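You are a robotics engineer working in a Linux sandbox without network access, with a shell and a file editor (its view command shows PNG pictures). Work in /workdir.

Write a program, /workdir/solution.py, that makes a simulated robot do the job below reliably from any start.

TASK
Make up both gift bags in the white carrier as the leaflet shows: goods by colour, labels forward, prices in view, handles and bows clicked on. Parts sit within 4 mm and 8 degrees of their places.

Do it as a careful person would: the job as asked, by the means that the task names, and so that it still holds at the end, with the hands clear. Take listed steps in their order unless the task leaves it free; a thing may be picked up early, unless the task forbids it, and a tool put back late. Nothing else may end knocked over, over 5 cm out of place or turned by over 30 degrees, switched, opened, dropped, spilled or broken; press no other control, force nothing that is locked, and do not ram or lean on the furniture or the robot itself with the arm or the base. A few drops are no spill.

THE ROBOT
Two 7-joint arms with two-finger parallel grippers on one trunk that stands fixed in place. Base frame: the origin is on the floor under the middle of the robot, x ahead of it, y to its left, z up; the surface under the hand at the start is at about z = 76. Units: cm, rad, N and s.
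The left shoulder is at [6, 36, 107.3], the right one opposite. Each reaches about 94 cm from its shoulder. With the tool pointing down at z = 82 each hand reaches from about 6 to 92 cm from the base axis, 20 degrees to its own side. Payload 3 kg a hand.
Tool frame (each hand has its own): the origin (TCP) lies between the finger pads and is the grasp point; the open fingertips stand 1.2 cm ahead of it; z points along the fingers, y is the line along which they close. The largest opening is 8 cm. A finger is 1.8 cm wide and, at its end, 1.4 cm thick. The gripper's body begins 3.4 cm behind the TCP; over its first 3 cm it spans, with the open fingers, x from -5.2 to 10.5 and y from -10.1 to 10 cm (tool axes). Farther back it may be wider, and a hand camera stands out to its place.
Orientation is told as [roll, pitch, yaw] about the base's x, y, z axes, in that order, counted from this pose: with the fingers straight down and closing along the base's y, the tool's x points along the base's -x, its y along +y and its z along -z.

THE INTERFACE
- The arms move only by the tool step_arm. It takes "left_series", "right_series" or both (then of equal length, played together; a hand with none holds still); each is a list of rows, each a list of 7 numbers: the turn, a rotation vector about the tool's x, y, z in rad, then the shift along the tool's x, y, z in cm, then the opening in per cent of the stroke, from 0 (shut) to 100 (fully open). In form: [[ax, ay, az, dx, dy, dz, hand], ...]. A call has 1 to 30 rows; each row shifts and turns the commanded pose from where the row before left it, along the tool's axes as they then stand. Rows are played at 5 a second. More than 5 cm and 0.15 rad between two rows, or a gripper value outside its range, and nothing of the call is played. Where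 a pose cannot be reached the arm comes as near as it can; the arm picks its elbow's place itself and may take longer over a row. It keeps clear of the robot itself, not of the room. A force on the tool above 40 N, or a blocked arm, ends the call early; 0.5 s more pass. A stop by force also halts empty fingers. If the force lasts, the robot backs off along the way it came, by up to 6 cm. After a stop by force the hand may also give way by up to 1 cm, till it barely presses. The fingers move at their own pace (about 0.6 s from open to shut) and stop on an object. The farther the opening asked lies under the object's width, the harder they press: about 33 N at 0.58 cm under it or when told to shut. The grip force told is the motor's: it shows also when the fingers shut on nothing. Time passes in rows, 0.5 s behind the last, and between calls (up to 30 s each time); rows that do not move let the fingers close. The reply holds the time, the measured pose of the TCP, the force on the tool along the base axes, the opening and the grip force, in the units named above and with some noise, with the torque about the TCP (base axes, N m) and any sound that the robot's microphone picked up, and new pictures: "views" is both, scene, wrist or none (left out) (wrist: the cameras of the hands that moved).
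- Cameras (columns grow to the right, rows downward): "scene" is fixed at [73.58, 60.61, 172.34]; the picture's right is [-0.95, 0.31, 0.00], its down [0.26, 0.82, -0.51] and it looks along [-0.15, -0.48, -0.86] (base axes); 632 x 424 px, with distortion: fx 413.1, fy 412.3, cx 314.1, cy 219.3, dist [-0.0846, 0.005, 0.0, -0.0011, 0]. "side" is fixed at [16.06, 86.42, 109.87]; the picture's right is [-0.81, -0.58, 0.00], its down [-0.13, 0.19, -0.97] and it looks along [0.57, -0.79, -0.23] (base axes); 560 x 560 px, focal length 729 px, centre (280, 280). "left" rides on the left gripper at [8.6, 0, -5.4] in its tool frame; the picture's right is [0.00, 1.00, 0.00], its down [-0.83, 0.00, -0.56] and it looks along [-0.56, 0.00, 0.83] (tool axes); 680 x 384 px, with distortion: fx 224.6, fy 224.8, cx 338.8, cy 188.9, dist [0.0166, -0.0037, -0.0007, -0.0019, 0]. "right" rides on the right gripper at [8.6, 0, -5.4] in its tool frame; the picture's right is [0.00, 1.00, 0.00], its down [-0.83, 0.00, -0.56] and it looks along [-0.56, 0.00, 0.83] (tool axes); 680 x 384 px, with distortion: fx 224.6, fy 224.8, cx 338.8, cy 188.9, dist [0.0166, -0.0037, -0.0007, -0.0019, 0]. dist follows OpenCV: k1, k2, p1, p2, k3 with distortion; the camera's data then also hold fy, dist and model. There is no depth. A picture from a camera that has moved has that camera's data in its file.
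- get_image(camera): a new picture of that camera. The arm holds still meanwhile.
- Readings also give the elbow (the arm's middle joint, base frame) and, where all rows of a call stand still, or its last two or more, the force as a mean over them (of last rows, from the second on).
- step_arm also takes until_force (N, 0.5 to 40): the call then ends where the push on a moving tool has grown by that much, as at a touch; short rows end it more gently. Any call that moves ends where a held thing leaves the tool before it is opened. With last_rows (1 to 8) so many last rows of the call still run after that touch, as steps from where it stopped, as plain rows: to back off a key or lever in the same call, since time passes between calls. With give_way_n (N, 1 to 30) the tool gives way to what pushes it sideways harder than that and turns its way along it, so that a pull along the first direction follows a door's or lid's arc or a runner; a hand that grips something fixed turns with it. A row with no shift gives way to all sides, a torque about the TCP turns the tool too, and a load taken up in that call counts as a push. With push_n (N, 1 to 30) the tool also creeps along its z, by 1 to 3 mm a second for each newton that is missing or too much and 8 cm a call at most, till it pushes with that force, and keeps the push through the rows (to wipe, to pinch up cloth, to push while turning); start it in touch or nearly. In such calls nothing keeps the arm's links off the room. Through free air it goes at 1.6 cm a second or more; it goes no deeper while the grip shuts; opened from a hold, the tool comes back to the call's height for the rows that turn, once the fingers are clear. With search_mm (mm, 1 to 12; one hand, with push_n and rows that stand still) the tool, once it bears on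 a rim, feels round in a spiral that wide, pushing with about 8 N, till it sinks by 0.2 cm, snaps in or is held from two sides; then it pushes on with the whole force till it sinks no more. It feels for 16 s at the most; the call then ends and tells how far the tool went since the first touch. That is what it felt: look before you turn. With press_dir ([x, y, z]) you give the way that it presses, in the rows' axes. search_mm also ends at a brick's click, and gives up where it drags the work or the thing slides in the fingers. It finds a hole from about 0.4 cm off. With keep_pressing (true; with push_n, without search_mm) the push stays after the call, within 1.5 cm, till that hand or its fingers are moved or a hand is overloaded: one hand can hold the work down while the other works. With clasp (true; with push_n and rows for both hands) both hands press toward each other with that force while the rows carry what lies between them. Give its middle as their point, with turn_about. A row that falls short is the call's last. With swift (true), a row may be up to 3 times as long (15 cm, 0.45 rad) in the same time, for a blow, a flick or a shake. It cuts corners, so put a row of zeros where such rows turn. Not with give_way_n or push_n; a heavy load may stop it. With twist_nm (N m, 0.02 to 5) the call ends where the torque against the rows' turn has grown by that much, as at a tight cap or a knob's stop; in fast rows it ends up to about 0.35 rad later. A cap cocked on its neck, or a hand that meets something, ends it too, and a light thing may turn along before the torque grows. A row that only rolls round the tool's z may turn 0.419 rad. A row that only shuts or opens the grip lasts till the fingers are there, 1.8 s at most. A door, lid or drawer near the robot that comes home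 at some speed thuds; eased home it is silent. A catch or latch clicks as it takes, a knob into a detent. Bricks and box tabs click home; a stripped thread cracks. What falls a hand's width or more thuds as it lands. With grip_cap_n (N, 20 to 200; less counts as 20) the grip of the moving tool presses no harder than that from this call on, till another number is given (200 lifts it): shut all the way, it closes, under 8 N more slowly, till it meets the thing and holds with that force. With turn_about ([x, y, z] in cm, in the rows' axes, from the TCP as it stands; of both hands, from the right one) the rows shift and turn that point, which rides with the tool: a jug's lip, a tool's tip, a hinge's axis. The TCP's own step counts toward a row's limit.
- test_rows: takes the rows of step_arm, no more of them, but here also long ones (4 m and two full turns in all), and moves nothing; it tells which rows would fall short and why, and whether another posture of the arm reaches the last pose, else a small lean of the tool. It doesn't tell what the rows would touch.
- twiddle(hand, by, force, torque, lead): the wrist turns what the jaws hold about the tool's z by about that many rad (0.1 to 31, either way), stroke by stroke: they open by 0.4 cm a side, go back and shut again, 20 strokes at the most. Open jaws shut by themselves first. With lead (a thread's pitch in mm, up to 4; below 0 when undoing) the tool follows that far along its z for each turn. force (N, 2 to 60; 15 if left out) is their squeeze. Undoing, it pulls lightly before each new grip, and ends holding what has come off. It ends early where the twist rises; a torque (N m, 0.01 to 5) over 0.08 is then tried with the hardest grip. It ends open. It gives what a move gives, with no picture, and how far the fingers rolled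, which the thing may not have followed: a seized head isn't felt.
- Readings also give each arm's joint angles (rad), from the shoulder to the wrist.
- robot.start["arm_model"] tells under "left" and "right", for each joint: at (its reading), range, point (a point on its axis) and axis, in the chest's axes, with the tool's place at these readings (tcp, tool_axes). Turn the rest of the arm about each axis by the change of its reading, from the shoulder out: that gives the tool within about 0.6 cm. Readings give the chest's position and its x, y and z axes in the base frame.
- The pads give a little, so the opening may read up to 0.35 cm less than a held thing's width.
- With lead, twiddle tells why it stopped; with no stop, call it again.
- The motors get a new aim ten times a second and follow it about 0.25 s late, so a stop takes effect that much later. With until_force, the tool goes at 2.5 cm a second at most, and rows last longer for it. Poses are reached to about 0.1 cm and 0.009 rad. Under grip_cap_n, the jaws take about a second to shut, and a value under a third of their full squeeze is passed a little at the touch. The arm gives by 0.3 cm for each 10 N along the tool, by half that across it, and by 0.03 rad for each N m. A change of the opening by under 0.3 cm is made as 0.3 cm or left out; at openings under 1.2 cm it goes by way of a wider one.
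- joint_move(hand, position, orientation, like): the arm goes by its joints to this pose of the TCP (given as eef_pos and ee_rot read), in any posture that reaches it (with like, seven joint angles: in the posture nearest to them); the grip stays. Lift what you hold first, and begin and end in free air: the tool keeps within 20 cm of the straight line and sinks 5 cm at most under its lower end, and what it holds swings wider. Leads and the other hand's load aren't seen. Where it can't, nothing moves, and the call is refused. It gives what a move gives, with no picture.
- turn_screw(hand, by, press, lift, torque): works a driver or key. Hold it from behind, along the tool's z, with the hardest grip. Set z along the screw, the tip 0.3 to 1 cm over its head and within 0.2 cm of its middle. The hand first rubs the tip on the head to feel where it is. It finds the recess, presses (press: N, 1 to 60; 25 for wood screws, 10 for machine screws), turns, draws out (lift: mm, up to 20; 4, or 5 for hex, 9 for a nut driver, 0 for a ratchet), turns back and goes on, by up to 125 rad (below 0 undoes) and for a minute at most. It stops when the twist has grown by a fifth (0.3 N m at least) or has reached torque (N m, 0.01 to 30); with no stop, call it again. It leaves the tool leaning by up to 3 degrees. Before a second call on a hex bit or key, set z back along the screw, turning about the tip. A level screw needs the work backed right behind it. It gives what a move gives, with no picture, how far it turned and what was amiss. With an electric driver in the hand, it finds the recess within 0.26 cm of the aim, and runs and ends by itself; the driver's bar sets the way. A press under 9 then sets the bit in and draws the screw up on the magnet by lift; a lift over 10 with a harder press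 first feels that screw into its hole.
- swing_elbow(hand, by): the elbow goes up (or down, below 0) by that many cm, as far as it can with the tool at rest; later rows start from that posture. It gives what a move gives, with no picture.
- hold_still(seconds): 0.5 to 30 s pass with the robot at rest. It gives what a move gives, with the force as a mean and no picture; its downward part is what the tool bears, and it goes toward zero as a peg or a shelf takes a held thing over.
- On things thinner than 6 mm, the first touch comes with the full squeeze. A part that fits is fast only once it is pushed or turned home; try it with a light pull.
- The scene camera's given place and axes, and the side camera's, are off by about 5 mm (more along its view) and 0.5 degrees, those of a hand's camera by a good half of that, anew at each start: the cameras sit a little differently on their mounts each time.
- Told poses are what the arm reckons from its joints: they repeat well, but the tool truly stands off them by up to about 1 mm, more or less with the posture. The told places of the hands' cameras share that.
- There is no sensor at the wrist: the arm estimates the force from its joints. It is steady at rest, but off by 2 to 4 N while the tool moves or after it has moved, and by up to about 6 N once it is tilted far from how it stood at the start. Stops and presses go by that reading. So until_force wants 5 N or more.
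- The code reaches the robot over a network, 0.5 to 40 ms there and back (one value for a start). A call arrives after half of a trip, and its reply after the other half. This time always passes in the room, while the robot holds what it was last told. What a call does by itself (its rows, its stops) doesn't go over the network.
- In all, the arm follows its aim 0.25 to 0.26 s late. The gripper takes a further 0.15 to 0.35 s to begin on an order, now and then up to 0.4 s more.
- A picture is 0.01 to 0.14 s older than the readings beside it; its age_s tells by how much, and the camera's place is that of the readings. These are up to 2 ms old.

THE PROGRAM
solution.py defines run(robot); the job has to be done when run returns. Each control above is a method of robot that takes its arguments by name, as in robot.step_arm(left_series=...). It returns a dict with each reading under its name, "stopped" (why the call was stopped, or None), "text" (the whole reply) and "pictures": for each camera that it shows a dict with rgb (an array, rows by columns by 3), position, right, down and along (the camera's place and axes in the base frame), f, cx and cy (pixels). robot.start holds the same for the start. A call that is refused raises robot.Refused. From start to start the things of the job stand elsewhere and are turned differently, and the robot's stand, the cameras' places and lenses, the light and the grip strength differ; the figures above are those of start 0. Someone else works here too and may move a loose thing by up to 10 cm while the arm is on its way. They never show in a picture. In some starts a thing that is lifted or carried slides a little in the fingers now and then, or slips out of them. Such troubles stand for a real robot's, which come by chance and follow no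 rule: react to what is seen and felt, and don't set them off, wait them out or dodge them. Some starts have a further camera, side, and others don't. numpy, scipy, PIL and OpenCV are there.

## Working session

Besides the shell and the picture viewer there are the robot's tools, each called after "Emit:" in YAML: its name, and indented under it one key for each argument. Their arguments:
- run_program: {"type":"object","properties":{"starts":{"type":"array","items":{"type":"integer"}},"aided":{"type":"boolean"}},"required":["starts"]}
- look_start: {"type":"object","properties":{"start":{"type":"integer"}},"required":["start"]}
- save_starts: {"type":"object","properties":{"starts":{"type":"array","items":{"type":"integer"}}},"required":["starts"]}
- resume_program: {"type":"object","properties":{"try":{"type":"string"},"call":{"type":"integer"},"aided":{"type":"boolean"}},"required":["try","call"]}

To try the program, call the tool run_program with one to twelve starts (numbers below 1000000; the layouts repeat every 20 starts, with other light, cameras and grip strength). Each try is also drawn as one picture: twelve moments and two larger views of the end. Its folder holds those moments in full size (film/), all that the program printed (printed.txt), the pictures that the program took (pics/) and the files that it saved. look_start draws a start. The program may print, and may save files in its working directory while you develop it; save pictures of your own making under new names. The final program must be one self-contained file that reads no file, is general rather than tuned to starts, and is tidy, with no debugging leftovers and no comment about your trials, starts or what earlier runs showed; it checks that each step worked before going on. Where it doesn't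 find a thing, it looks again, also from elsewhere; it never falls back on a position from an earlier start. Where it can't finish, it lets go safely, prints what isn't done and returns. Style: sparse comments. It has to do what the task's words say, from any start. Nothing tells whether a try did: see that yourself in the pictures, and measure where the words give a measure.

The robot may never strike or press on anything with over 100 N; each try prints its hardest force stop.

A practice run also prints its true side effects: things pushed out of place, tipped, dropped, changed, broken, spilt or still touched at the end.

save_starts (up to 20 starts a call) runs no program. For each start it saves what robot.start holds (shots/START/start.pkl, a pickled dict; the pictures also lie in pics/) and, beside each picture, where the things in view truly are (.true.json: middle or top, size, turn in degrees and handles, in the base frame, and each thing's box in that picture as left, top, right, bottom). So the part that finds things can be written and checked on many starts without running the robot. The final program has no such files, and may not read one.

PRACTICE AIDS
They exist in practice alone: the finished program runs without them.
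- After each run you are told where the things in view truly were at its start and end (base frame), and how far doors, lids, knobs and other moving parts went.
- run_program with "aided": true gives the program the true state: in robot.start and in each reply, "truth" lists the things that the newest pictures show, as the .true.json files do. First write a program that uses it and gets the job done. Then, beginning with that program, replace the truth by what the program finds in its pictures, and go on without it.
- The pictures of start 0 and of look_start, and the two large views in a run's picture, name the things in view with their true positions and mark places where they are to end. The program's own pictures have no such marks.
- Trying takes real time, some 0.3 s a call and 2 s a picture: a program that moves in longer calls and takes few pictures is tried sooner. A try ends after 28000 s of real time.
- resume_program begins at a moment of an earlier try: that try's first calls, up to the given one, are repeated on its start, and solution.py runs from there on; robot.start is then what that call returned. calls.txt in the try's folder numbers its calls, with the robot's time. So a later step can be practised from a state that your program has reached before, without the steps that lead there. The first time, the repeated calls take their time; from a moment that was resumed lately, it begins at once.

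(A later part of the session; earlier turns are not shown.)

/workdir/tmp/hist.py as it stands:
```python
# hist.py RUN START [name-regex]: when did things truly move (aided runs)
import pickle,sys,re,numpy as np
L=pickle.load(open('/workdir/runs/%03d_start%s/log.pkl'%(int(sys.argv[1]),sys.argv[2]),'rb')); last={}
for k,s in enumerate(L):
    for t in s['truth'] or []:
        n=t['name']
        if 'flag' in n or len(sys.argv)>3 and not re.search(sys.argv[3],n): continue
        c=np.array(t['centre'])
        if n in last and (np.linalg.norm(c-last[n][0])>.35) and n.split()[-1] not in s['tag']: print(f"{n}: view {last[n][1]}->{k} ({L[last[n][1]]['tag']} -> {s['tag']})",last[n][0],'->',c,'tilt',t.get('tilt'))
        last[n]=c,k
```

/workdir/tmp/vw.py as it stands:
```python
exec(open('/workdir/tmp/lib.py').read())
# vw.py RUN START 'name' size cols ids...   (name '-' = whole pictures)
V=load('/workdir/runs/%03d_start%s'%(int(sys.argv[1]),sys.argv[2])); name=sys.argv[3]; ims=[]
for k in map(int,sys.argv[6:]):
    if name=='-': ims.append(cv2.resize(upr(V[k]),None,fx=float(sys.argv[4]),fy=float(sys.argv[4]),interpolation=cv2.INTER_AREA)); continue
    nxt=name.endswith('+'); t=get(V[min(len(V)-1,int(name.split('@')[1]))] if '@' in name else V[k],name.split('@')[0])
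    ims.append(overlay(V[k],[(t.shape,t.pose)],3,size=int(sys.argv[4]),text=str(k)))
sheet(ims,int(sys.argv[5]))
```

Emit:
run_program:
  starts: [120,121,122,123,124,125,126,127,128,129,130,131]
  aided: true

```text
start 120: the program ran to its end; ended at 1228 s after 569 calls; force stops 0; side effects: none; picture: runs/021_start120/film.png
truly, at the start (base frame, cm): white bag carrier middle [72.5, -0.7, 77.2], turned -87.0 degrees; purple gift tote middle [77.4, 37.7, 81.5], turned -90.0 degrees; violet shower gel middle [61.8, -42.9, 85.3], turned -90.0 degrees; violet body mist middle [86.1, -17.2, 85.7], turned 94.0 degrees; purple rose pouf middle [61.1, 22.7, 81.4], turned -90.0 degrees; price flag middle [75.7, 22.0, 81.5], turned -90.0 degrees; orange gift tote middle [62.9, 43.7, 81.5], turned -76.0 degrees; citrus shower gel middle [74.1, -43.1, 85.3], turned -137.0 degrees; citrus body mist middle [59.8, -33.9, 86.5], turned -38.0 degrees; orange rose pouf middle [68.7, 22.7, 81.4], turned -90.0 degrees; price flag middle [81.2, 22.0, 81.5], turned -90.0 degrees; purple tote handle middle [79.8, -33.5, 85.0], turned -90.0 degrees; purple clip bow middle [56.9, -16.1, 77.3], turned -105.0 degrees; orange tote handle middle [85.3, -33.5, 85.0], turned -90.0 degrees; orange clip bow middle [70.0, -25.3, 80.9], turned -90.0 degrees; bottle board middle [72.8, -33.5, 78.4], turned -90.0 degrees
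truly, at the end (base frame, cm): white bag carrier middle [72.5, -0.7, 77.2], turned -87.0 degrees; purple gift tote middle [72.1, 8.2, 81.7], turned -87.0 degrees; violet shower gel middle [74.7, 11.1, 85.9], turned -85.0 degrees; violet body mist middle [75.0, 4.5, 87.1], turned -89.0 degrees; purple rose pouf middle [69.6, 10.0, 86.1], turned -88.0 degrees; price flag middle [68.9, -13.9, 86.2], turned -88.0 degrees; orange gift tote middle [73.0, -9.4, 81.7], turned -88.0 degrees; citrus shower gel middle [75.5, -6.7, 85.9], turned -91.0 degrees; citrus body mist middle [75.6, -13.0, 87.1], turned -88.0 degrees; orange rose pouf middle [70.4, -7.6, 86.1], turned -87.0 degrees; price flag middle [68.2, 3.5, 86.2], turned -87.0 degrees; purple tote handle middle [72.1, 8.2, 91.8], turned -87.0 degrees; purple clip bow middle [72.1, 8.2, 102.2], turned -86.0 degrees; orange tote handle middle [73.0, -9.4, 91.8], turned -88.0 degrees; orange clip bow middle [72.9, -9.4, 102.2], turned -89.0 degrees; empty gift bag back handle middle [71.5, -69.8, 100.7], turned -88.0 degrees
the purple tote is not where it was
Both bags are made up.
real 1934s calls 569

start 121: the program ran to its end; ended at 1260 s after 556 calls; force stops 0; side effects: none; picture: runs/021_start121/film.png
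truly, at the start (base frame, cm): white bag carrier middle [74.0, -1.0, 77.2], turned -90.0 degrees; purple gift tote middle [77.4, 37.7, 81.5], turned -90.0 degrees; violet shower gel middle [61.8, -42.9, 85.3], turned -90.0 degrees; violet body mist middle [83.8, -21.6, 86.5], turned -97.0 degrees; purple rose pouf middle [61.1, 22.7, 81.4], turned -90.0 degrees; price flag middle [75.7, 22.0, 81.5], turned -90.0 degrees; orange gift tote middle [63.6, 37.7, 81.5], turned -90.0 degrees; citrus shower gel middle [70.0, -42.9, 85.3], turned -90.0 degrees; citrus body mist middle [59.3, -33.7, 86.5], turned 50.0 degrees; orange rose pouf middle [68.7, 22.7, 81.4], turned -90.0 degrees; price flag middle [81.2, 22.0, 81.5], turned -90.0 degrees; purple tote handle middle [79.8, -33.5, 85.0], turned -90.0 degrees; purple clip bow middle [57.3, -21.5, 77.9], turned 78.0 degrees; orange tote handle middle [85.3, -33.5, 85.0], turned -90.0 degrees; orange clip bow middle [67.3, -24.2, 78.8], turned -97.0 degrees; gift bag leaflet middle [89.2, 20.0, 90.8], turned -90.0 degrees
truly, at the end (base frame, cm): white bag carrier middle [74.0, -1.0, 77.2], turned -90.0 degrees; purple gift tote middle [73.9, 7.8, 81.7], turned -90.0 degrees; violet shower gel middle [76.6, 10.6, 85.9], turned -89.0 degrees; violet body mist middle [76.5, 4.0, 87.1], turned -91.0 degrees; purple rose pouf middle [71.3, 9.7, 86.1], turned -90.0 degrees; price flag middle [69.5, -14.2, 86.2], turned -90.0 degrees; orange gift tote middle [74.1, -9.7, 81.7], turned -90.0 degrees; citrus shower gel middle [76.7, -6.9, 85.9], turned -90.0 degrees; citrus body mist middle [76.9, -13.5, 87.1], turned -92.0 degrees; orange rose pouf middle [71.5, -7.8, 86.1], turned -91.0 degrees; price flag middle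 [69.3, 3.4, 86.2], turned -90.0 degrees; purple tote handle middle [73.9, 7.8, 91.8], turned -89.0 degrees; purple clip bow middle [73.9, 7.8, 102.2], turned -90.0 degrees; orange tote handle middle [74.1, -9.7, 91.8], turned -89.0 degrees; orange clip bow middle [74.1, -9.7, 102.2], turned -89.0 degrees; empty gift bag back handle middle [71.5, -69.8, 100.7], turned -88.0 degrees
Both bags are made up.
real 1977s calls 556

start 122: the program ran to its end; ended at 1263 s after 598 calls; force stops 0; side effects: none; picture: runs/021_start122/film.png
truly, at the start (base frame, cm): white bag carrier middle [79.0, 4.0, 77.2], turned -90.0 degrees; purple gift tote middle [80.7, 44.6, 81.5], turned -87.0 degrees; violet shower gel middle [68.2, -35.2, 85.3], turned -2.0 degrees; violet body mist middle [75.0, -29.4, 86.5], turned -90.0 degrees; purple rose pouf middle [65.3, 20.6, 80.6], turned -160.0 degrees; price flag middle [79.9, 28.9, 81.5], turned -87.0 degrees; orange gift tote middle [66.9, 43.8, 81.5], turned -87.0 degrees; citrus shower gel middle [75.0, -37.9, 85.3], turned -90.0 degrees; citrus body mist middle [80.5, -22.1, 86.5], turned -8.0 degrees; orange rose pouf middle [72.9, 29.2, 81.4], turned -87.0 degrees; price flag middle [85.4, 29.2, 81.5], turned -87.0 degrees; purple tote handle middle [84.8, -28.5, 85.0], turned -90.0 degrees; purple clip bow middle [63.4, -16.6, 78.1], turned 36.0 degrees; orange tote handle middle [90.3, -28.5, 85.0], turned -90.0 degrees; orange clip bow middle [72.5, -17.7, 78.8], turned -128.0 degrees; bag board middle [74.1, 38.0, 77.5], turned -87.0 degrees
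truly, at the end (base frame, cm): white bag carrier middle [79.0, 4.0, 77.2], turned -90.0 degrees; purple gift tote middle [79.0, 12.7, 81.7], turned -90.0 degrees; violet shower gel middle [81.8, 15.3, 85.9], turned -91.0 degrees; violet body mist middle [81.6, 8.9, 87.1], turned -91.0 degrees; purple rose pouf middle [76.6, 14.6, 86.1], turned -90.0 degrees; price flag middle [74.2, -9.1, 86.2], turned -90.0 degrees; orange gift tote middle [78.9, -4.7, 81.7], turned -90.0 degrees; citrus shower gel middle [81.5, -1.9, 85.9], turned -90.0 degrees; citrus body mist middle [81.4, -8.3, 87.1], turned -90.0 degrees; orange rose pouf middle [76.5, -2.8, 86.1], turned -91.0 degrees; price flag middle [74.3, 8.3, 86.2], turned -90.0 degrees; purple tote handle middle [79.1, 12.7, 91.8], turned -90.0 degrees; purple clip bow middle [79.0, 12.7, 102.2], turned -89.0 degrees; orange tote handle middle [78.9, -4.7, 91.8], turned -89.0 degrees; orange clip bow middle [78.9, -4.7, 102.2], turned -89.0 degrees; water glass middle [65.0, -58.3, 81.3], turned -90.0 degrees
Both bags are made up.
real 1952s calls 598

start 123: the program ran to its end; ended at 1509 s after 712 calls; force stops 0; side effects: none; picture: runs/021_start123/film.png
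truly, at the start (base frame, cm): white bag carrier middle [78.1, 4.1, 77.2], turned -93.0 degrees; purple gift tote middle [82.4, 42.7, 81.5], turned -90.0 degrees; violet shower gel middle [69.1, -36.7, 85.3], turned 2.0 degrees; violet body mist middle [80.1, -28.8, 86.5], turned 5.0 degrees; purple rose pouf middle [63.6, 21.0, 80.6], turned 152.0 degrees; price flag middle [80.7, 27.0, 81.5], turned -90.0 degrees; orange gift tote middle [68.6, 42.7, 81.5], turned -90.0 degrees; citrus shower gel middle [76.2, -38.0, 85.3], turned -87.0 degrees; citrus body mist middle [67.7, -29.9, 86.5], turned -87.0 degrees; orange rose pouf middle [73.7, 27.7, 81.4], turned -90.0 degrees; price flag middle [86.2, 27.0, 81.5], turned -90.0 degrees; purple tote handle middle [85.6, -28.2, 85.0], turned -87.0 degrees; purple clip bow middle [63.7, -21.6, 78.3], turned -107.0 degrees; orange tote handle middle [91.1, -27.9, 85.0], turned -87.0 degrees; orange clip bow middle [74.0, -20.8, 80.3], turned 86.0 degrees; empty gift bag back handle middle [76.5, -64.8, 100.7], turned -88.0 degrees
truly, at the end (base frame, cm): white bag carrier middle [78.1, 4.1, 77.2], turned -93.0 degrees; purple gift tote middle [78.7, 12.8, 81.7], turned -93.0 degrees; violet shower gel middle [81.4, 15.3, 85.9], turned -93.0 degrees; violet body mist middle [81.1, 9.1, 87.1], turned -93.0 degrees; purple rose pouf middle [76.2, 14.8, 86.1], turned -94.0 degrees; price flag middle [73.0, -8.9, 86.2], turned -93.0 degrees; orange gift tote middle [77.5, -4.8, 81.7], turned -93.0 degrees; citrus shower gel middle [80.2, -2.2, 85.9], turned -96.0 degrees; citrus body mist middle [79.8, -8.7, 87.1], turned -94.0 degrees; orange rose pouf middle [75.1, -2.7, 86.1], turned -95.0 degrees; price flag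 middle [74.2, 8.7, 86.2], turned -93.0 degrees; purple tote handle middle [78.7, 12.8, 91.8], turned -93.0 degrees; purple clip bow middle [78.6, 12.8, 102.2], turned -93.0 degrees; orange tote handle middle [77.5, -4.8, 91.8], turned -93.0 degrees; orange clip bow middle [77.5, -4.8, 102.2], turned -91.0 degrees; water glass middle [65.0, -58.3, 81.3], turned -90.0 degrees
the orange tote is not where it was
no free way for the left hand
the orange bow is not where it was
Both bags are made up.
real 2346s calls 712

start 124: the program ran to its end; ended at 1250 s after 564 calls; force stops 0; side effects: none; picture: runs/021_start124/film.png
truly, at the start (base frame, cm): white bag carrier middle [71.5, -1.1, 77.2], turned -88.0 degrees; purple gift tote middle [77.4, 37.7, 81.5], turned -90.0 degrees; violet shower gel middle [63.8, -42.2, 85.3], turned -90.0 degrees; violet body mist middle [69.4, -32.6, 86.5], turned -162.0 degrees; purple rose pouf middle [61.1, 22.7, 81.4], turned -90.0 degrees; price flag middle [75.7, 22.0, 81.5], turned -90.0 degrees; orange gift tote middle [63.6, 37.7, 81.5], turned -90.0 degrees; citrus shower gel middle [72.0, -42.2, 85.3], turned -90.0 degrees; citrus body mist middle [60.8, -33.3, 86.5], turned -52.0 degrees; orange rose pouf middle [68.7, 22.7, 81.4], turned -90.0 degrees; price flag middle [81.2, 22.0, 81.5], turned -90.0 degrees; purple tote handle middle [81.7, -32.7, 85.0], turned -90.0 degrees; purple clip bow middle [60.7, -25.4, 78.6], turned -74.0 degrees; orange tote handle middle [87.2, -32.7, 85.0], turned -90.0 degrees; orange clip bow middle [74.4, -24.9, 78.8], turned 99.0 degrees; bag board middle [70.5, 31.5, 77.5], turned -90.0 degrees
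truly, at the end (base frame, cm): white bag carrier middle [71.5, -1.1, 77.2], turned -88.0 degrees; purple gift tote middle [71.3, 7.7, 81.7], turned -87.0 degrees; violet shower gel middle [73.8, 10.7, 85.9], turned -85.0 degrees; violet body mist middle [74.1, 4.2, 87.1], turned -88.0 degrees; purple rose pouf middle [68.7, 9.6, 86.1], turned -89.0 degrees; price flag middle [67.4, -14.3, 86.2], turned -88.0 degrees; orange gift tote middle [71.9, -9.7, 81.7], turned -88.0 degrees; citrus shower gel middle [74.5, -6.9, 85.9], turned -89.0 degrees; citrus body mist middle [74.5, -13.3, 87.1], turned -88.0 degrees; orange rose pouf middle [69.3, -7.9, 86.1], turned -88.0 degrees; price flag middle [67.3, 3.1, 86.2], turned -87.0 degrees; purple tote handle middle [71.3, 7.7, 91.8], turned -88.0 degrees; purple clip bow middle [71.3, 7.7, 102.2], turned -88.0 degrees; orange tote handle middle [71.9, -9.7, 91.8], turned -88.0 degrees; orange clip bow middle [71.9, -9.7, 102.2], turned -87.0 degrees; water glass middle [60.0, -63.3, 81.3], turned -90.0 degrees
Both bags are made up.
real 1997s calls 564

start 125: the program ran to its end; ended at 1572 s after 703 calls; force stops 0; side effects: none; picture: runs/021_start125/film.png
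truly, at the start (base frame, cm): white bag carrier middle [69.0, -6.0, 77.2], turned -90.0 degrees; purple gift tote middle [71.3, 36.2, 81.5], turned -89.0 degrees; violet shower gel middle [57.8, -47.6, 85.3], turned -91.0 degrees; violet body mist middle [67.6, -36.7, 86.5], turned 89.0 degrees; purple rose pouf middle [55.3, 20.9, 81.4], turned -89.0 degrees; price flag middle [69.9, 20.5, 81.5], turned -89.0 degrees; orange gift tote middle [57.5, 35.9, 81.5], turned -89.0 degrees; citrus shower gel middle [66.0, -47.7, 85.3], turned -91.0 degrees; citrus body mist middle [55.8, -38.6, 86.5], turned -87.0 degrees; orange rose pouf middle [62.9, 21.1, 81.4], turned -89.0 degrees; price flag middle [75.4, 20.6, 81.5], turned -89.0 degrees; purple tote handle middle [76.0, -38.5, 85.0], turned -91.0 degrees; purple clip bow middle [53.8, -26.5, 78.0], turned -117.0 degrees; orange tote handle middle [81.5, -38.5, 85.0], turned -91.0 degrees; orange clip bow middle [67.5, -24.1, 79.2], turned 173.0 degrees; bottle board middle [69.0, -38.4, 78.4], turned -91.0 degrees
truly, at the end (base frame, cm): white bag carrier middle [69.0, -6.0, 77.2], turned -90.0 degrees; purple gift tote middle [69.1, 2.8, 81.7], turned -90.0 degrees; violet shower gel middle [71.8, 5.3, 85.9], turned -93.0 degrees; violet body mist middle [71.8, -0.9, 87.1], turned -90.0 degrees; purple rose pouf middle [66.8, 4.5, 86.1], turned -89.0 degrees; price flag middle [64.3, -19.1, 86.2], turned -90.0 degrees; orange gift tote middle [69.0, -14.7, 81.7], turned -90.0 degrees; citrus shower gel middle [71.6, -12.0, 85.9], turned -88.0 degrees; citrus body mist middle [71.5, -18.4, 87.1], turned -88.0 degrees; orange rose pouf middle [66.6, -12.8, 86.1], turned -89.0 degrees; price flag middle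 [64.4, -1.7, 86.2], turned -90.0 degrees; purple tote handle middle [69.1, 2.8, 91.8], turned -90.0 degrees; purple clip bow middle [69.1, 2.8, 102.2], turned -91.0 degrees; orange tote handle middle [69.0, -14.7, 91.8], turned -90.0 degrees; orange clip bow middle [69.0, -14.7, 102.2], turned -90.0 degrees; 25 dollar hang tag middle [53.8, 53.7, 76.0], turned 177.0 degrees
stopped in row 5 (right hand): the held thing left the tool; the commanded pose is now the measured one
the orange gel slipped out of the hand
the orange bow slipped out of the hand
Both bags are made up.
real 2350s calls 703

start 126: the program ran to its end; ended at 889 s after 430 calls; force stops 0; side effects: none; picture: runs/021_start126/film.png
truly, at the start (base frame, cm): white bag carrier middle [74.0, 9.0, 77.2], turned -90.0 degrees; purple gift tote middle [77.4, 47.7, 81.5], turned -90.0 degrees; violet shower gel middle [59.7, -32.2, 85.3], turned -8.0 degrees; violet body mist middle [70.2, -24.2, 86.5], turned -86.0 degrees; purple rose pouf middle [61.1, 32.7, 81.4], turned -90.0 degrees; price flag middle [75.7, 32.0, 81.5], turned -90.0 degrees; orange gift tote middle [63.6, 47.7, 81.5], turned -90.0 degrees; citrus shower gel middle [74.2, -31.0, 85.3], turned 18.0 degrees; citrus body mist middle [60.2, -24.1, 86.5], turned 110.0 degrees; orange rose pouf middle [68.7, 32.7, 81.4], turned -90.0 degrees; price flag middle [81.2, 32.0, 81.5], turned -90.0 degrees; purple tote handle middle [79.9, -22.6, 85.0], turned -86.0 degrees; purple clip bow middle [60.7, -8.2, 77.6], turned -102.0 degrees; orange tote handle middle [85.4, -22.2, 85.0], turned -86.0 degrees; orange clip bow middle [69.5, -15.2, 80.9], turned -86.0 degrees; empty gift bag back handle middle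 [71.5, -59.8, 100.7], turned -88.0 degrees
truly, at the end (base frame, cm): white bag carrier middle [74.0, 9.0, 77.2], turned -90.0 degrees; purple gift tote middle [74.0, 17.7, 81.7], turned -90.0 degrees; violet shower gel middle [76.6, 20.3, 85.9], turned -94.0 degrees; violet body mist middle [76.5, 14.1, 87.1], turned -90.0 degrees; purple rose pouf middle [71.5, 19.7, 86.1], turned -92.0 degrees; price flag middle [69.7, -4.1, 86.2], turned -90.0 degrees; orange gift tote middle [73.9, 0.3, 81.7], turned -90.0 degrees; citrus shower gel middle [76.6, 2.9, 85.9], turned -93.0 degrees; citrus body mist middle [76.6, -3.3, 87.1], turned -88.0 degrees; orange rose pouf middle [71.4, 2.2, 86.1], turned -90.0 degrees; price flag middle [69.6, 13.2, 86.2], turned -90.0 degrees; purple tote handle middle [74.0, 17.7, 91.8], turned -90.0 degrees; purple clip bow middle [60.7, -8.1, 77.6], turned -102.0 degrees; orange tote handle middle [73.9, 0.3, 91.8], turned -91.0 degrees; orange clip bow middle [69.5, -15.1, 80.9], turned -85.0 degrees; empty gift bag back handle middle [71.5, -59.8, 100.7], turned -88.0 degrees
the orange tote is not where it was
the orange tote was not found
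    return frame(-T[:3, :3].T @ T[:3, 3], T[:3, :3].T)
                  ~^^^^^^^^
TypeError: 'NoneType' object is not subscriptable

real 1498s calls 430

start 127: the program ran to its end; ended at 1210 s after 585 calls; force stops 0; side effects: none; picture: runs/021_start127/film.png
truly, at the start (base frame, cm): white bag carrier middle [78.7, -1.1, 77.2], turned -87.0 degrees; purple gift tote middle [82.4, 37.7, 81.5], turned -90.0 degrees; violet shower gel middle [64.1, -41.2, 85.3], turned -169.0 degrees; violet body mist middle [75.0, -34.4, 86.5], turned -90.0 degrees; purple rose pouf middle [66.1, 22.7, 81.4], turned -90.0 degrees; price flag middle [80.7, 22.0, 81.5], turned -90.0 degrees; orange gift tote middle [68.0, 41.1, 81.5], turned 71.0 degrees; citrus shower gel middle [78.0, -43.3, 85.3], turned -22.0 degrees; citrus body mist middle [66.8, -34.4, 86.5], turned -90.0 degrees; orange rose pouf middle [64.7, 14.6, 80.6], turned -87.0 degrees; price flag middle [86.2, 22.0, 81.5], turned -90.0 degrees; purple tote handle middle [84.8, -33.5, 85.0], turned -90.0 degrees; purple clip bow middle [63.7, -17.8, 77.7], turned -123.0 degrees; orange tote handle middle [90.3, -33.5, 85.0], turned -90.0 degrees; orange clip bow middle [69.5, -29.2, 79.0], turned -67.0 degrees; bag board middle [75.5, 31.5, 77.5], turned -90.0 degrees
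truly, at the end (base frame, cm): white bag carrier middle [78.7, -1.1, 77.2], turned -87.0 degrees; purple gift tote middle [78.2, 7.6, 81.7], turned -87.0 degrees; violet shower gel middle [80.7, 10.4, 85.9], turned -86.0 degrees; violet body mist middle [81.1, 4.0, 87.1], turned -87.0 degrees; purple rose pouf middle [75.6, 9.4, 86.1], turned -89.0 degrees; price flag middle [74.3, 3.1, 86.2], turned -87.0 degrees; orange gift tote middle [79.1, -9.9, 81.7], turned -86.0 degrees; citrus shower gel middle [81.6, -7.0, 85.9], turned -86.0 degrees; citrus body mist middle [81.9, -13.3, 87.1], turned -84.0 degrees; orange rose pouf middle [76.4, -8.2, 86.1], turned -84.0 degrees; price flag middle [74.8, -14.6, 86.2], turned -86.0 degrees; purple tote handle middle [78.3, 7.6, 91.8], turned -87.0 degrees; purple clip bow middle [78.2, 7.6, 102.2], turned -85.0 degrees; orange tote handle middle [79.1, -9.9, 91.8], turned -85.0 degrees; orange clip bow middle [79.1, -9.9, 102.2], turned -84.0 degrees; water glass middle [65.0, -63.3, 81.3], turned -90.0 degrees
Both bags are made up.
real 2000s calls 585

start 128: the program ran to its end; ended at 1256 s after 605 calls; force stops 0; side effects: none; picture: runs/021_start128/film.png
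truly, at the start (base frame, cm): white bag carrier middle [79.0, 4.0, 77.2], turned -90.0 degrees; purple gift tote middle [82.4, 42.7, 81.5], turned -90.0 degrees; violet shower gel middle [66.8, -37.9, 85.3], turned -90.0 degrees; violet body mist middle [77.1, -29.3, 86.5], turned 154.0 degrees; purple rose pouf middle [66.1, 27.7, 81.4], turned -90.0 degrees; price flag middle [80.7, 27.0, 81.5], turned -90.0 degrees; orange gift tote middle [68.6, 42.7, 81.5], turned -90.0 degrees; citrus shower gel middle [75.0, -37.9, 85.3], turned -90.0 degrees; citrus body mist middle [66.8, -29.4, 86.5], turned -90.0 degrees; orange rose pouf middle [73.7, 27.7, 81.4], turned -90.0 degrees; price flag middle [86.2, 27.0, 81.5], turned -90.0 degrees; purple tote handle middle [84.8, -28.5, 85.0], turned -90.0 degrees; purple clip bow middle [63.9, -16.6, 78.1], turned 44.0 degrees; orange tote handle middle [90.3, -28.5, 85.0], turned -90.0 degrees; orange clip bow middle [77.1, -17.3, 78.8], turned 120.0 degrees; bag board middle [75.5, 36.5, 77.5], turned -90.0 degrees
truly, at the end (base frame, cm): white bag carrier middle [79.0, 4.0, 77.2], turned -90.0 degrees; purple gift tote middle [79.1, 12.7, 81.7], turned -90.0 degrees; violet shower gel middle [81.7, 15.4, 85.9], turned -88.0 degrees; violet body mist middle [81.6, 9.0, 87.1], turned -89.0 degrees; purple rose pouf middle [76.6, 14.6, 86.1], turned -91.0 degrees; price flag middle [74.8, -9.2, 86.2], turned -89.0 degrees; orange gift tote middle [79.0, -4.8, 81.7], turned -89.0 degrees; citrus shower gel middle [81.4, -1.9, 85.9], turned -90.0 degrees; citrus body mist middle [81.5, -8.4, 87.1], turned -89.0 degrees; orange rose pouf middle [76.5, -2.9, 86.1], turned -90.0 degrees; price flag middle [74.9,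 8.2, 86.2], turned -90.0 degrees; purple tote handle middle [79.1, 12.7, 91.8], turned -90.0 degrees; purple clip bow middle [79.1, 12.7, 102.2], turned -91.0 degrees; orange tote handle middle [79.0, -4.8, 91.8], turned -89.0 degrees; orange clip bow middle [79.0, -4.8, 102.2], turned -87.0 degrees; water glass middle [65.0, -58.3, 81.3], turned -90.0 degrees
the orange bow did not go in
Both bags are made up.
real 2118s calls 605

start 129: the program ran to its end; ended at 1278 s after 586 calls; force stops 0; side effects: none; picture: runs/021_start129/film.png
truly, at the start (base frame, cm): white bag carrier middle [74.0, -1.0, 77.2], turned -90.0 degrees; purple gift tote middle [76.9, 38.7, 81.5], turned -90.0 degrees; violet shower gel middle [62.0, -41.1, 85.3], turned -123.0 degrees; violet body mist middle [70.0, -34.4, 86.5], turned -90.0 degrees; purple rose pouf middle [60.6, 23.7, 81.4], turned -90.0 degrees; price flag middle [75.2, 23.0, 81.5], turned -90.0 degrees; orange gift tote middle [63.4, 37.6, 81.5], turned -99.0 degrees; citrus shower gel middle [70.0, -42.9, 85.3], turned -90.0 degrees; citrus body mist middle [62.5, -17.1, 85.7], turned 13.0 degrees; orange rose pouf middle [68.2, 23.7, 81.4], turned -90.0 degrees; price flag middle [80.7, 23.0, 81.5], turned -90.0 degrees; purple tote handle middle [79.8, -33.5, 85.0], turned -90.0 degrees; purple clip bow middle [56.6, -25.7, 77.8], turned 123.0 degrees; orange tote handle middle [85.3, -33.5, 85.0], turned -90.0 degrees; orange clip bow middle [70.0, -25.3, 80.9], turned -90.0 degrees; bag board middle [70.0, 32.5, 77.5], turned -90.0 degrees
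truly, at the end (base frame, cm): white bag carrier middle [74.0, -1.0, 77.2], turned -90.0 degrees; purple gift tote middle [73.9, 7.7, 81.7], turned -90.0 degrees; violet shower gel middle [76.4, 10.4, 85.9], turned -92.0 degrees; violet body mist middle [76.5, 4.1, 87.1], turned -90.0 degrees; purple rose pouf middle [71.4, 9.5, 86.1], turned -90.0 degrees; price flag middle [69.5, -14.1, 86.2], turned -91.0 degrees; orange gift tote middle [74.1, -9.7, 81.7], turned -91.0 degrees; citrus shower gel middle [76.8, -7.2, 85.9], turned -90.0 degrees; citrus body mist middle [76.5, -13.4, 87.1], turned -90.0 degrees; orange rose pouf middle [71.5, -7.8, 86.1], turned -90.0 degrees; price flag middle [69.7, 3.3, 86.2], turned -90.0 degrees; purple tote handle middle [73.9, 7.7, 91.8], turned -90.0 degrees; purple clip bow middle [73.9, 7.7, 102.2], turned -91.0 degrees; orange tote handle middle [74.1, -9.7, 91.8], turned -91.0 degrees; orange clip bow middle [74.0, -9.7, 102.2], turned -91.0 degrees; empty gift bag back handle middle [71.5, -69.8, 100.7], turned -88.0 degrees
the purple tote is not where it was
the purple bow could not be taken
Both bags are made up.
real 1936s calls 586

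start 130: the program ran to its end; ended at 1304 s after 626 calls; force stops 0; side effects: none; picture: runs/021_start130/film.png
truly, at the start (base frame, cm): white bag carrier middle [77.9, -0.5, 77.2], turned -86.0 degrees; purple gift tote middle [80.6, 39.5, 81.5], turned -86.0 degrees; violet shower gel middle [68.2, -42.5, 85.3], turned -88.0 degrees; violet body mist middle [81.3, -25.9, 86.5], turned -96.0 degrees; purple rose pouf middle [65.4, 23.5, 81.4], turned -86.0 degrees; price flag middle [80.0, 23.7, 81.5], turned -86.0 degrees; orange gift tote middle [66.9, 38.6, 81.5], turned -86.0 degrees; citrus shower gel middle [81.0, -41.0, 85.3], turned 8.0 degrees; citrus body mist middle [67.9, -34.0, 86.5], turned -88.0 degrees; orange rose pouf middle [73.0, 24.0, 81.4], turned -86.0 degrees; price flag middle [85.5, 24.1, 81.5], turned -86.0 degrees; purple tote handle middle [85.9, -32.5, 85.0], turned -88.0 degrees; purple clip bow middle [67.5, -24.9, 80.9], turned -88.0 degrees; orange tote handle middle [91.3, -32.3, 85.0], turned -88.0 degrees; orange clip bow middle [72.6, -24.0, 78.8], turned -91.0 degrees; water glass middle [65.0, -63.3, 81.3], turned -90.0 degrees
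truly, at the end (base frame, cm): white bag carrier middle [77.9, -0.5, 77.2], turned -86.0 degrees; purple gift tote middle [77.2, 8.2, 81.7], turned -86.0 degrees; violet shower gel middle [79.7, 11.1, 85.9], turned -86.0 degrees; violet body mist middle [80.0, 4.7, 87.1], turned -87.0 degrees; purple rose pouf middle [74.6, 9.9, 86.1], turned -88.0 degrees; price flag middle [74.1, -13.8, 86.2], turned -86.0 degrees; orange gift tote middle [78.4, -9.2, 81.7], turned -86.0 degrees; citrus shower gel middle [80.9, -6.4, 85.9], turned -88.0 degrees; citrus body mist middle [81.2, -12.6, 87.1], turned -84.0 degrees; orange rose pouf middle [75.7, -7.5, 86.1], turned -86.0 degrees; price flag middle [73.2, 3.5, 86.2], turned -86.0 degrees; purple tote handle middle [77.2, 8.2, 91.8], turned -86.0 degrees; purple clip bow middle [77.2, 8.2, 102.2], turned -84.0 degrees; orange tote handle middle [78.4, -9.2, 91.8], turned -86.0 degrees; orange clip bow middle [78.4, -9.2, 102.2], turned -84.0 degrees; water glass middle [65.0, -63.3, 81.3], turned -90.0 degrees
the orange bow could not be taken
Both bags are made up.
real 2074s calls 626

start 131: the program ran to its end; ended at 1452 s after 622 calls; force stops 0; side effects: none; picture: runs/021_start131/film.png
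truly, at the start (base frame, cm): white bag carrier middle [71.4, 4.2, 77.2], turned -92.0 degrees; purple gift tote middle [77.4, 42.7, 81.5], turned -90.0 degrees; violet shower gel middle [61.8, -37.9, 85.3], turned -90.0 degrees; violet body mist middle [90.4, -3.5, 78.3], turned 178.0 degrees; purple rose pouf middle [61.1, 27.7, 81.4], turned -90.0 degrees; price flag middle [75.7, 27.0, 81.5], turned -90.0 degrees; orange gift tote middle [63.6, 42.7, 81.5], turned -90.0 degrees; citrus shower gel middle [70.0, -37.9, 85.3], turned -90.0 degrees; citrus body mist middle [61.8, -29.4, 86.5], turned -90.0 degrees; orange rose pouf middle [68.7, 27.7, 81.4], turned -90.0 degrees; price flag middle [81.2, 27.0, 81.5], turned -90.0 degrees; purple tote handle middle [79.8, -28.5, 85.0], turned -90.0 degrees; purple clip bow middle [56.9, -12.2, 77.5], turned 99.0 degrees; orange tote handle middle [85.3, -28.5, 85.0], turned -90.0 degrees; orange clip bow middle [59.2, -21.7, 78.7], turned -80.0 degrees; bottle board middle [72.8, -28.5, 78.4], turned -90.0 degrees
truly, at the end (base frame, cm): white bag carrier middle [74.4, 3.7, 77.2], turned -94.0 degrees; purple gift tote middle [75.1, 12.5, 81.7], turned -94.0 degrees; violet shower gel middle [78.0, 14.8, 85.9], turned -90.0 degrees; violet body mist middle [77.5, 8.6, 87.1], turned -97.0 degrees; purple rose pouf middle [72.7, 14.5, 86.1], turned -94.0 degrees; price flag middle [69.2, -9.1, 86.2], turned -94.0 degrees; orange gift tote middle [73.7, -5.1, 81.7], turned -94.0 degrees; citrus shower gel middle [76.6, -2.7, 85.9], turned -98.0 degrees; citrus body mist middle [75.9, -9.0, 87.1], turned -98.0 degrees; orange rose pouf middle [71.4, -2.9, 86.1], turned -97.0 degrees; price flag middle [70.1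, 8.4, 86.2], turned -94.0 degrees; purple tote handle middle [75.1, 12.5, 91.8], turned -94.0 degrees; purple clip bow middle [75.1, 12.5, 102.2], turned -92.0 degrees; orange tote handle middle [73.7, -5.1, 91.8], turned -94.0 degrees; orange clip bow middle [73.7, -5.1, 102.2], turned -93.0 degrees; empty gift bag back handle middle [71.5, -64.8, 100.7], turned -88.0 degrees
the purple mist is not where it was
the carrier is not where it was
Both bags are made up.
real 2228s calls 622
```

```bash
cd /workdir && ls runs/021_start126 && grep -n -i "LOST\|!!\|find\|seek\|Error\|line " runs/021_start126/trace.txt | tail -40 | cut -c1-220
```

```text
calls.txt
film
film.png
log.pkl
pics
printed.txt
solution.py
states.pkl
trace.txt
39:    find flag True s1.49 [75.44 31.84 76.86|-2.8 -0.1 -88.5]  
40:    find flag True s1.34 [81.12 31.82 76.86|-1.6 0.1 -88.9]  
41:    find purple tote True s0.57 [77.30 47.60 76.80|0.1 0.2 -90.0]  
42:    find orange tote True s0.52 [63.51 47.56 76.83|0.0 0.1 -90.0]  
43:    find purple gel True s0.56 [59.71 -32.37 76.72|-0.4 -0.1 -7.7]  
44:    find orange gel False s0.37   
45:    find purple pouf True s0.91 [60.93 32.61 76.76|-0.5 -0.2 -89.0]  
46:    find orange pouf True s0.89 [68.65 32.63 76.75|0.3 -0.2 -89.3]  
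47:    find purple mist True s0.55 [70.06 -24.37 76.79|-0.3 0.1 -85.6]  
48:    find orange mist True s0.68 [60.38 -24.10 76.83|-0.6 0.0 112.6]  
49:    find purple handle True s0.58 [79.72 -22.73 76.71|-0.0 -0.0 -85.7]  
50:    find orange handle False s0.51   
51:    find purple bow True s0.68 [64.10 -9.04 77.24|83.6 -7.6 -100.7]  
52:    find orange bow True s0.62 [69.65 -15.31 77.33|4.1 1.4 -85.9]  
53:    find orange gel True s0.64 [74.29 -31.20 76.76|-0.6 -0.6 15.3]  
54:    find orange handle True s0.52 [85.13 -22.36 76.68|-0.5 -0.2 -85.7]  
528:    fit [90, 91, 92] orange tote s0.39/0.41/0.39 n388 d [0.00 0.00 0.00|0.0 0.0 0.0] err [-0.09 -0.15  0.07] yaw -0.1 tilt 0.0/0 LOST
529:   !! seat Astray the orange tote is not where it was
531: orange tote seek
543:    fit [93, 94, 95] orange tote s0.39/0.39 n546 d [-0.00 -0.00 -0.00|0.0 0.0 0.0] err [-0.12 -0.17  0.06] yaw 0.2 tilt 0.3/0 LOST
562:    fit [94, 93, 100, 101, 99, 95, 98, 102] orange tote s0.34/0.34 n1981 d [-0.00 0.00 0.00|0.0 0.0 0.0] err [-0.23 -0.16  0.2 ] yaw -0.0 tilt 0.8/0 LOST
563:    find orange tote False s0.34   err [-0.23 -0.16  0.2 ] yaw -0.0 tilt 0.8/0
566:   !! seek Trouble the orange tote was not found
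569:   !! rest Trouble no free way for the orange handle
576: orange tote seek
613:  File "solution.py", line 2390, in run
616:  File "solution.py", line 2275, in run
619:  File "solution.py", line 2265, in work
622:  File "solution.py", line 2359, in g
625:  File "solution.py", line 2192, in install
626:    self.seek(astray)
628:  File "solution.py", line 2359, in g
631:  File "solution.py", line 1942, in seek
632:    found = find(thing, circuit(rig, 2), rig.known(), fallen=True)
633:  File "solution.py", line 2339, in find
634:    SCORES.clear(); r = _find(thing, views, others, *a, **k)
636:  File "solution.py", line 1021, in find
639:  File "solution.py", line 551, in put
642:  File "solution.py", line 49, in inv
645:TypeError: 'NoneType' object is not subscriptable
```

```bash
cd /workdir && for s in 120 123 129 131; do echo == $s; grep -n -B1 "LOST" runs/021_start$s/trace.txt | cut -c1-230; done; python tmp/hist.py 021 131 2>&1 | grep -i carrier | head
```

```text
== 120
96-  #64 view 22 l
97:    fit [22] purple tote s0.10 n78 d [0.00 0.00 -0.00|0.0 0.0 0.0] err [ 4.94  1.77 -0.02] yaw 1.2 tilt 0.1/0 LOST
--
112-  #77 view 27 l
113:    fit [23, 24, 25, 26, 27] purple tote s0.13/0.21/0.22 n905 d [0.00 0.00 -0.00|0.0 0.0 0.0] err [ 4.94  1.77 -0.02] yaw 1.2 tilt 0.1/0 LOST
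--
152-    fit [24, 31, 23, 26, 27, 29, 34, 35] flag s0.92/0.92 n920 d [0.01 -0.05 -0.00|-0.7 -0.2 -0.2] err [0.16 0.07 0.07] yaw -0.9 tilt 1.8/3 
153:    fit [25, 27, 23, 24, 29, 26, 35, 28] purple tote s0.14/0.20 n1203 d [0.00 0.00 -0.00|0.0 0.0 0.0] err [ 4.94  1.77 -0.02] yaw 1.2 tilt 0.1/0 LOST
== 123
59-  #38 view 16 l
60:    fit [16] orange tote s0.11 n82 d [0.00 0.00 0.00|0.0 0.0 0.0] err [-1.78  2.41  0.03] yaw 0.2 tilt 0.1/0 LOST
--
885-  #642 view 175 r
886:    fit [173, 174, 175] orange bow s0.22/0.28/0.21/0.16 n60 d [0.00 0.00 0.00|0.0 0.0 0.0] err [ 0.08 -0.15 -0.15] yaw -1.7 tilt 59.8/61 LOST
--
895-  #649 view 178 r
896:    fit [176, 177, 178] orange bow s0.24/0.28/0.23/0.18 n71 d [0.00 0.00 0.00|0.0 0.0 0.0] err [ 0.07 -0.15 -0.15] yaw -1.7 tilt 59.8/61 LOST
== 129
97-  #62 view 22 l
98:    fit [22] purple tote s0.07 n48 d [0.00 0.00 -0.00|0.0 0.0 0.0] err [9.91 0.15 0.02] yaw 1.3 tilt 0.0/0 LOST
--
114-  #76 view 27 l
115:    fit [23, 24, 25, 26, 27] purple tote s0.15/0.14 n602 d [0.00 0.00 -0.00|0.0 0.0 0.0] err [9.91 0.15 0.02] yaw 1.3 tilt 0.0/0 LOST
--
154-    fit [24, 31, 23, 26, 27, 29, 35, 34] flag s0.95/0.95 n979 d [-0.04 -0.03 -0.00|-0.6 0.3 0.4] err [0.21 0.15 0.11] yaw -0.4 tilt 2.3/3 
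155:    fit [25, 27, 23, 24, 29, 26, 28, 35] purple tote s0.15/0.14 n895 d [0.00 0.00 -0.00|0.0 0.0 0.0] err [9.91 0.15 0.02] yaw 1.3 tilt 0.0/0 LOST
== 131
101-  #73 view 27 l
102:    fit [27] purple mist s0.36 n66 d [0.00 -0.00 0.00|0.0 0.0 0.0] err [0.1  0.08 0.05] yaw 0.1 tilt 90.1/90 LOST
--
133-  #98 view 38 l
134:    fit [38] purple mist s0.28 n52 d [0.00 0.00 -0.00|0.0 0.0 0.0] err [0.1  0.07 0.1 ] yaw 0.2 tilt 90.2/90 LOST
--
180-    fit [45, 46, 47] orange tote s0.45/0.45/0.09/0.45 n909 d [-0.07 0.01 -0.14|-0.1 0.2 0.1] err [ 0.19 -0.02 -0.06] yaw 0.3 tilt 0.4/1 
181:    fit [45, 46, 47] carrier s0.41/0.38/0.41 n497 d [-0.00 0.00 -0.00|0.0 0.0 0.0] err [-2.95  0.48 -0.05] yaw 2.1 tilt 0.2/0 LOST
--
201-  #151 view 52 r
202:    fit [48, 49, 50, 51, 52] carrier s0.49/0.48 n959 d [-0.00 0.00 -0.00|0.0 0.0 0.0] err [-2.95  0.48 -0.05] yaw 2.1 tilt 0.2/0 LOST
white bag carrier: view 38->39 (purple mist fetch -> purple mist rest) [71.4  4.2 77.2] -> [74.4  3.7 77.2] tilt 0
```

```bash
cd /workdir && sed -n 95,145p runs/021_start131/trace.txt | cut -c1-210; python tmp/hist.py 021 131 | head
```

```text
  #69 view 25 l
  #70 177.4 l 22  [64.8  -4.83 90.6 ] F [1.8 0.3 0.3] w 8.0 
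  #71 view 26 l
    find purple mist True s0.68 [60.12 -5.52 78.28|90.1 0.0 -179.9] unfaced err [0.1  0.08 0.05] yaw 0.1 tilt 90.1/90
 purple mist fetch left rest c6.5 w4.5 [0.08 0.48 7.63|180.0 -75.0 -100.0]
  #72 188.3 l 25  [58.86  3.66 84.44] F [ 0.3 -1.3  1.8] w 5.9 
  #73 view 27 l
    fit [27] purple mist s0.36 n66 d [0.00 -0.00 0.00|0.0 0.0 0.0] err [0.1  0.08 0.05] yaw 0.1 tilt 90.1/90 LOST
   !! fetch Astray the purple mist is not where it was
 purple mist seek
  #74 192.3 l 16  [ 39.92  44.06 111.94] F [ 0.7 -1.9  0. ] w 5.9 
  #75 198.7 l 28  [48.14 -7.58 90.34] F [ 0.4  0.5 -0.3] w 8.0 
  #76 view 28 l
  #77 204.4 l 25  [69.19 20.2  98.42] F [ 1.7 -1.9  2.7] w 8.0 
  #78 view 29 l
  #79 208.3 l 16  [ 70.9   -2.19 102.92] F [ 0.8 -0.3  1.7] w 8.0 
  #80 view 30 l
  #81 214.4 l 27  [46.89 17.32 98.43] F [ 1.9 -0.8  1.8] w 8.0 
  #82 view 31 l
  #83 221.2 l 30  [ 47.   -12.29  89.69] F [-0.5  2.2 -2.4] w 8.0 
  #84 222.5 l 4  [ 50.48 -12.11  85.39] F [-0.3  1.7 -0.3] w 8.0 
  #85 view 32 l
    fit [28, 29, 30, 31, 32] purple mist s0.74/0.73 n703 d [0.00 0.08 0.00|0.1 -0.2 7.8] err [0.09 0.08 0.14] yaw -0.1 tilt 90.3/90 
 purple mist inspect
  #86 224.5 l 6  [52.09 -9.6  87.74] F [-1.1  0.9 -0.2] w 8.0 
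  #87 view 33 l
  #88 229.2 l 20  [68.47  8.89 90.8 ] F [ 2.1 -2.1  1. ] w 8.0 
  #89 view 34 l
  #90 234.5 l 23  [52.94 10.99 90.75] F [ 2.3 -2.3  0.2] w 8.0 
  #91 view 35 l
  #92 241.2 l 30  [64.84 -4.55 90.82] F [ 1.9 -1.4 -0.2] w 8.0 
  #93 242.0 l 1  [64.85 -4.54 90.82] F [ 2.  -1.6 -0.2] w 8.0 
  #94 view 36 l
  #95 246.3 l 18  [66.87 10.99 90.81] F [ 1.4 -1.7  0.5] w 8.0 
  #96 view 37 l
    find purple mist True s0.70 [60.14 -5.53 78.33|90.2 -0.0 -179.8] unfaced err [0.1  0.07 0.1 ] yaw 0.2 tilt 90.2/90
 purple mist fetch left rest c6.5 w4.5 [0.12 0.47 7.63|-180.0 -75.0 -105.0]
  #97 255.7 l 17  [58.37  3.76 84.5 ] F [ 1.  -1.4  1.3] w 5.9 
  #98 view 38 l
    fit [38] purple mist s0.28 n52 d [0.00 0.00 -0.00|0.0 0.0 0.0] err [0.1  0.07 0.1 ] yaw 0.2 tilt 90.2/90 LOST
  #99 256.9 l 3  [58.85  3.24 82.94] F [ 0.3 -1.4  1.4] w 5.9 
  #100 258.8 l 7 {'until_force': 7} [59.58  2.53 80.19] F [-0.1 -0.9  2. ] w 5.9 
  #101 260.7 l 7 {'until_force': 6} [59.98  2.05 78.74] F [0.1 0.7 2.4] w 5.9 
  #102 262.6 l 2  [59.98  2.06 78.72] F [-0.2  0.8  2.8] w 4.28 
  #103 263.9 l 4  [59.97  2.07 81.25] F [ 0.4 -0.4 -2.5] w 4.28 
  #104 265.0 l 3  [59.95  2.05 81.23] F [ 0.4 -0.5 -2.5] w 4.28 
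 purple mist rest
  #105 272.1 l 27  [59.71  3.67 86.17] F [-0.1  0.7 -3.7] w 4.28 
  #106 view 39 l
  #107 278.3 r 27  [ 69.34   1.32 107.29] F [-0.2  0.3  1. ] w 8.0 
  #108 view 40 r
tape backing: view 17->18 (purple mist inspect -> purple mist inspect) [87.4 -8.6 76. ] -> [ 92.7 -19.3  76. ] tilt None
tape backing: view 18->19 (purple mist inspect -> purple mist inspect) [ 92.7 -19.3  76. ] -> [87.4 -8.6 76. ] tilt None
tape backing: view 19->20 (purple mist inspect -> purple mist inspect) [87.4 -8.6 76. ] -> [ 92.7 -19.3  76. ] tilt None
tape backing: view 20->21 (purple mist inspect -> purple mist fetch) [ 92.7 -19.3  76. ] -> [87.4 -8.6 76. ] tilt None
gift bag leaflet: view 5->29 ( -> purple mist seek) [89.1 25.1 90.8] -> [89.  25.5 90.8] tilt 0
white bag carrier: view 38->39 (purple mist fetch -> purple mist rest) [71.4  4.2 77.2] -> [74.4  3.7 77.2] tilt 0
```

```bash
cd /workdir && grep -n "fit .* orange tote\|fit .* purple tote" runs/021_start126/trace.txt | cut -c1-150; python tmp/vw.py 021 126 'orange tote' 420 3 90 91 92 93 94 95
```

```text
60:    fit [16] orange tote s0.66 n511 d [-0.03 -0.02 -0.01|-0.1 0.0 -0.0] err [-0.11 -0.11  0.07] yaw 0.0 tilt 0.1/0 
74:    fit [17, 18, 19] orange tote s0.43/0.45/0.11/0.43 n706 d [0.07 0.14 -0.10|-0.6 -0.1 -0.2] err [-0.04 -0.14 -0.04] yaw -0.4 tilt 0.6/0 
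89:    fit [20, 21] orange tote s0.49/0.49/0.49 n664 d [0.07 -0.09 -0.03|-0.1 0.2 -0.3] err [-0.04 -0.11 -0.02] yaw -0.0 tilt 0.1/0 
99:    fit [22] purple tote s0.69 n523 d [0.01 0.01 0.01|-0.1 -0.1 0.0] err [-0.09 -0.13  0.06] yaw 0.1 tilt 0.1/0 
114:    fit [23, 24, 25] purple tote s0.58/0.58/0.58 n961 d [0.08 0.17 -0.10|-0.5 0.1 0.4] err [ 0.02 -0.14 -0.01] yaw 0.0 tilt 0.3/0 
129:    fit [26, 27] purple tote s0.63/0.63/0.63 n884 d [0.04 -0.17 0.03|0.1 -0.0 -0.1] err [ 0.01 -0.14  0.  ] yaw -0.1 tilt 0.0/0 
150:    fit [29, 30] orange tote s0.54/0.54/0.54 n712 d [-0.03 -0.06 0.08|0.0 0.1 0.1] err [-0.09 -0.03 -0.02] yaw -0.0 tilt 0.0/0 
165:    fit [31, 32] orange tote s0.53/0.52/0.53 n688 d [0.02 0.02 0.01|-0.1 0.0 -0.1] err [-0.07 -0.05 -0.01] yaw -0.1 tilt 0.1/0 
188:    fit [34, 35, 36] orange tote s0.54/0.55/0.54 n943 d [-0.01 0.10 0.02|-0.1 -0.0 0.1] err [ 0.02 -0.04  0.  ] yaw 0.0 tilt 0.1/0 
203:    fit [37, 38] orange tote s0.64/0.65/0.64 n680 d [-0.02 -0.10 -0.01|-0.2 -0.1 -0.0] err [-0.08 -0.02 -0.01] yaw -0.0 tilt 0.2/0 
226:    fit [40, 41, 42] purple tote s0.62/0.63/0.62 n1193 d [0.02 -0.05 -0.00|0.3 0.1 0.0] err [ 0.01 -0.15 -0.02] yaw -0.0 tilt 0.1/0 
241:    fit [43, 44] purple tote s0.69/0.68/0.69 n764 d [-0.01 0.01 0.01|-0.1 0.1 0.1] err [-0.09 -0.15 -0.01] yaw 0.0 tilt 0.1/0 
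264:    fit [46, 47, 48] purple tote s0.72/0.72/0.72 n1136 d [-0.02 0.10 0.02|-0.1 -0.1 -0.1] err [ 0.01 -0.12  0.01] yaw -0.0 tilt 0.1/0 
279:    fit [49, 50] purple tote s0.73/0.74/0.73 n758 d [-0.05 -0.06 0.02|-0.1 0.1 0.1] err [-0.06 -0.07  0.02] yaw 0.0 tilt 0.1/0 
303:    fit [52, 53, 54] purple tote s0.58/0.58/0.58 n680 d [0.06 -0.07 -0.14|-0.2 0.0 -0.3] err [-0.13 -0.12 -0.11] yaw -0.2 tilt 0.2/0 
318:    fit [55, 56] purple tote s0.55/0.54/0.55 n388 d [0.02 0.09 0.09|-0.2 -0.1 0.2] err [-0.06 -0.14 -0.02] yaw -0.0 tilt 0.2/0 
342:    fit [58, 59, 60] orange tote s0.55/0.54/0.55 n883 d [0.04 0.07 -0.04|-0.1 0.0 -0.2] err [-0.03 -0.07 -0.04] yaw -0.2 tilt 0.1/0 
357:    fit [61, 62] orange tote s0.62/0.60/0.62 n656 d [-0.05 0.03 0.07|-0.2 0.1 -0.2] err [-0.1  -0.02  0.03] yaw -0.4 tilt 0.2/0 
380:    fit [64, 65, 66] purple tote s0.70/0.72/0.70 n589 d [0.07 0.10 0.06|-0.1 -0.2 -0.0] err [ 0.02 -0.21  0.04] yaw -0.1 tilt 0.2/0 
395:    fit [67, 68] purple tote s0.68/0.69/0.68 n304 d [-0.05 0.01 0.00|-0.1 -0.2 -0.0] err [ 0.02 -0.18  0.04] yaw -0.1 tilt 0.2/0 
414:    fit [70] orange tote s0.69/0.71/0.69 n180 d [0.04 0.02 0.03|-0.1 0.0 0.1] err [-0.09 -0.05  0.06] yaw -0.3 tilt 0.1/0 
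429:    fit [71, 72] orange tote s0.54/0.55/0.54 n377 d [0.02 0.02 0.01|-0.1 0.1 0.2] err [-0.08 -0.16  0.07] yaw -0.1 tilt 0.1/0 
450:    fit [74, 75, 76] purple tote s0.59/0.57/0.59 n299 d [-0.10 -0.09 0.03|-0.1 -0.2 0.3] err [-0.07 -0.1   0.06] yaw 0.2 tilt 0.2/0 
466:    fit [77, 78] purple tote s0.85/0.82/0.85 n19 d [0.00 -0.00 0.01|0.1 0.0 0.2] err [-0.08 -0.11  0.07] yaw 0.3 tilt 0.1/0 
528:    fit [90, 91, 92] orange tote s0.39/0.41/0.39 n388 d [0.00 0.00 0.00|0.0 0.0 0.0] err [-0.09 -0.15  0.07] yaw -0.1 tilt 0.0/0 LOST
543:    fit [93, 94, 95] orange tote s0.39/0.39 n546 d [-0.00 -0.00 -0.00|0.0 0.0 0.0] err [-0.12 -0.17  0.06] yaw 0.2 tilt 0.3/0 LOST
562:    fit [94, 93, 100, 101, 99, 95, 98, 102] orange tote s0.34/0.34 n1981 d [-0.00 0.00 0.00|0.0 0.0 0.0] err [-0.23 -0.16  0.2 ] yaw -0.0 tilt 0.8
```

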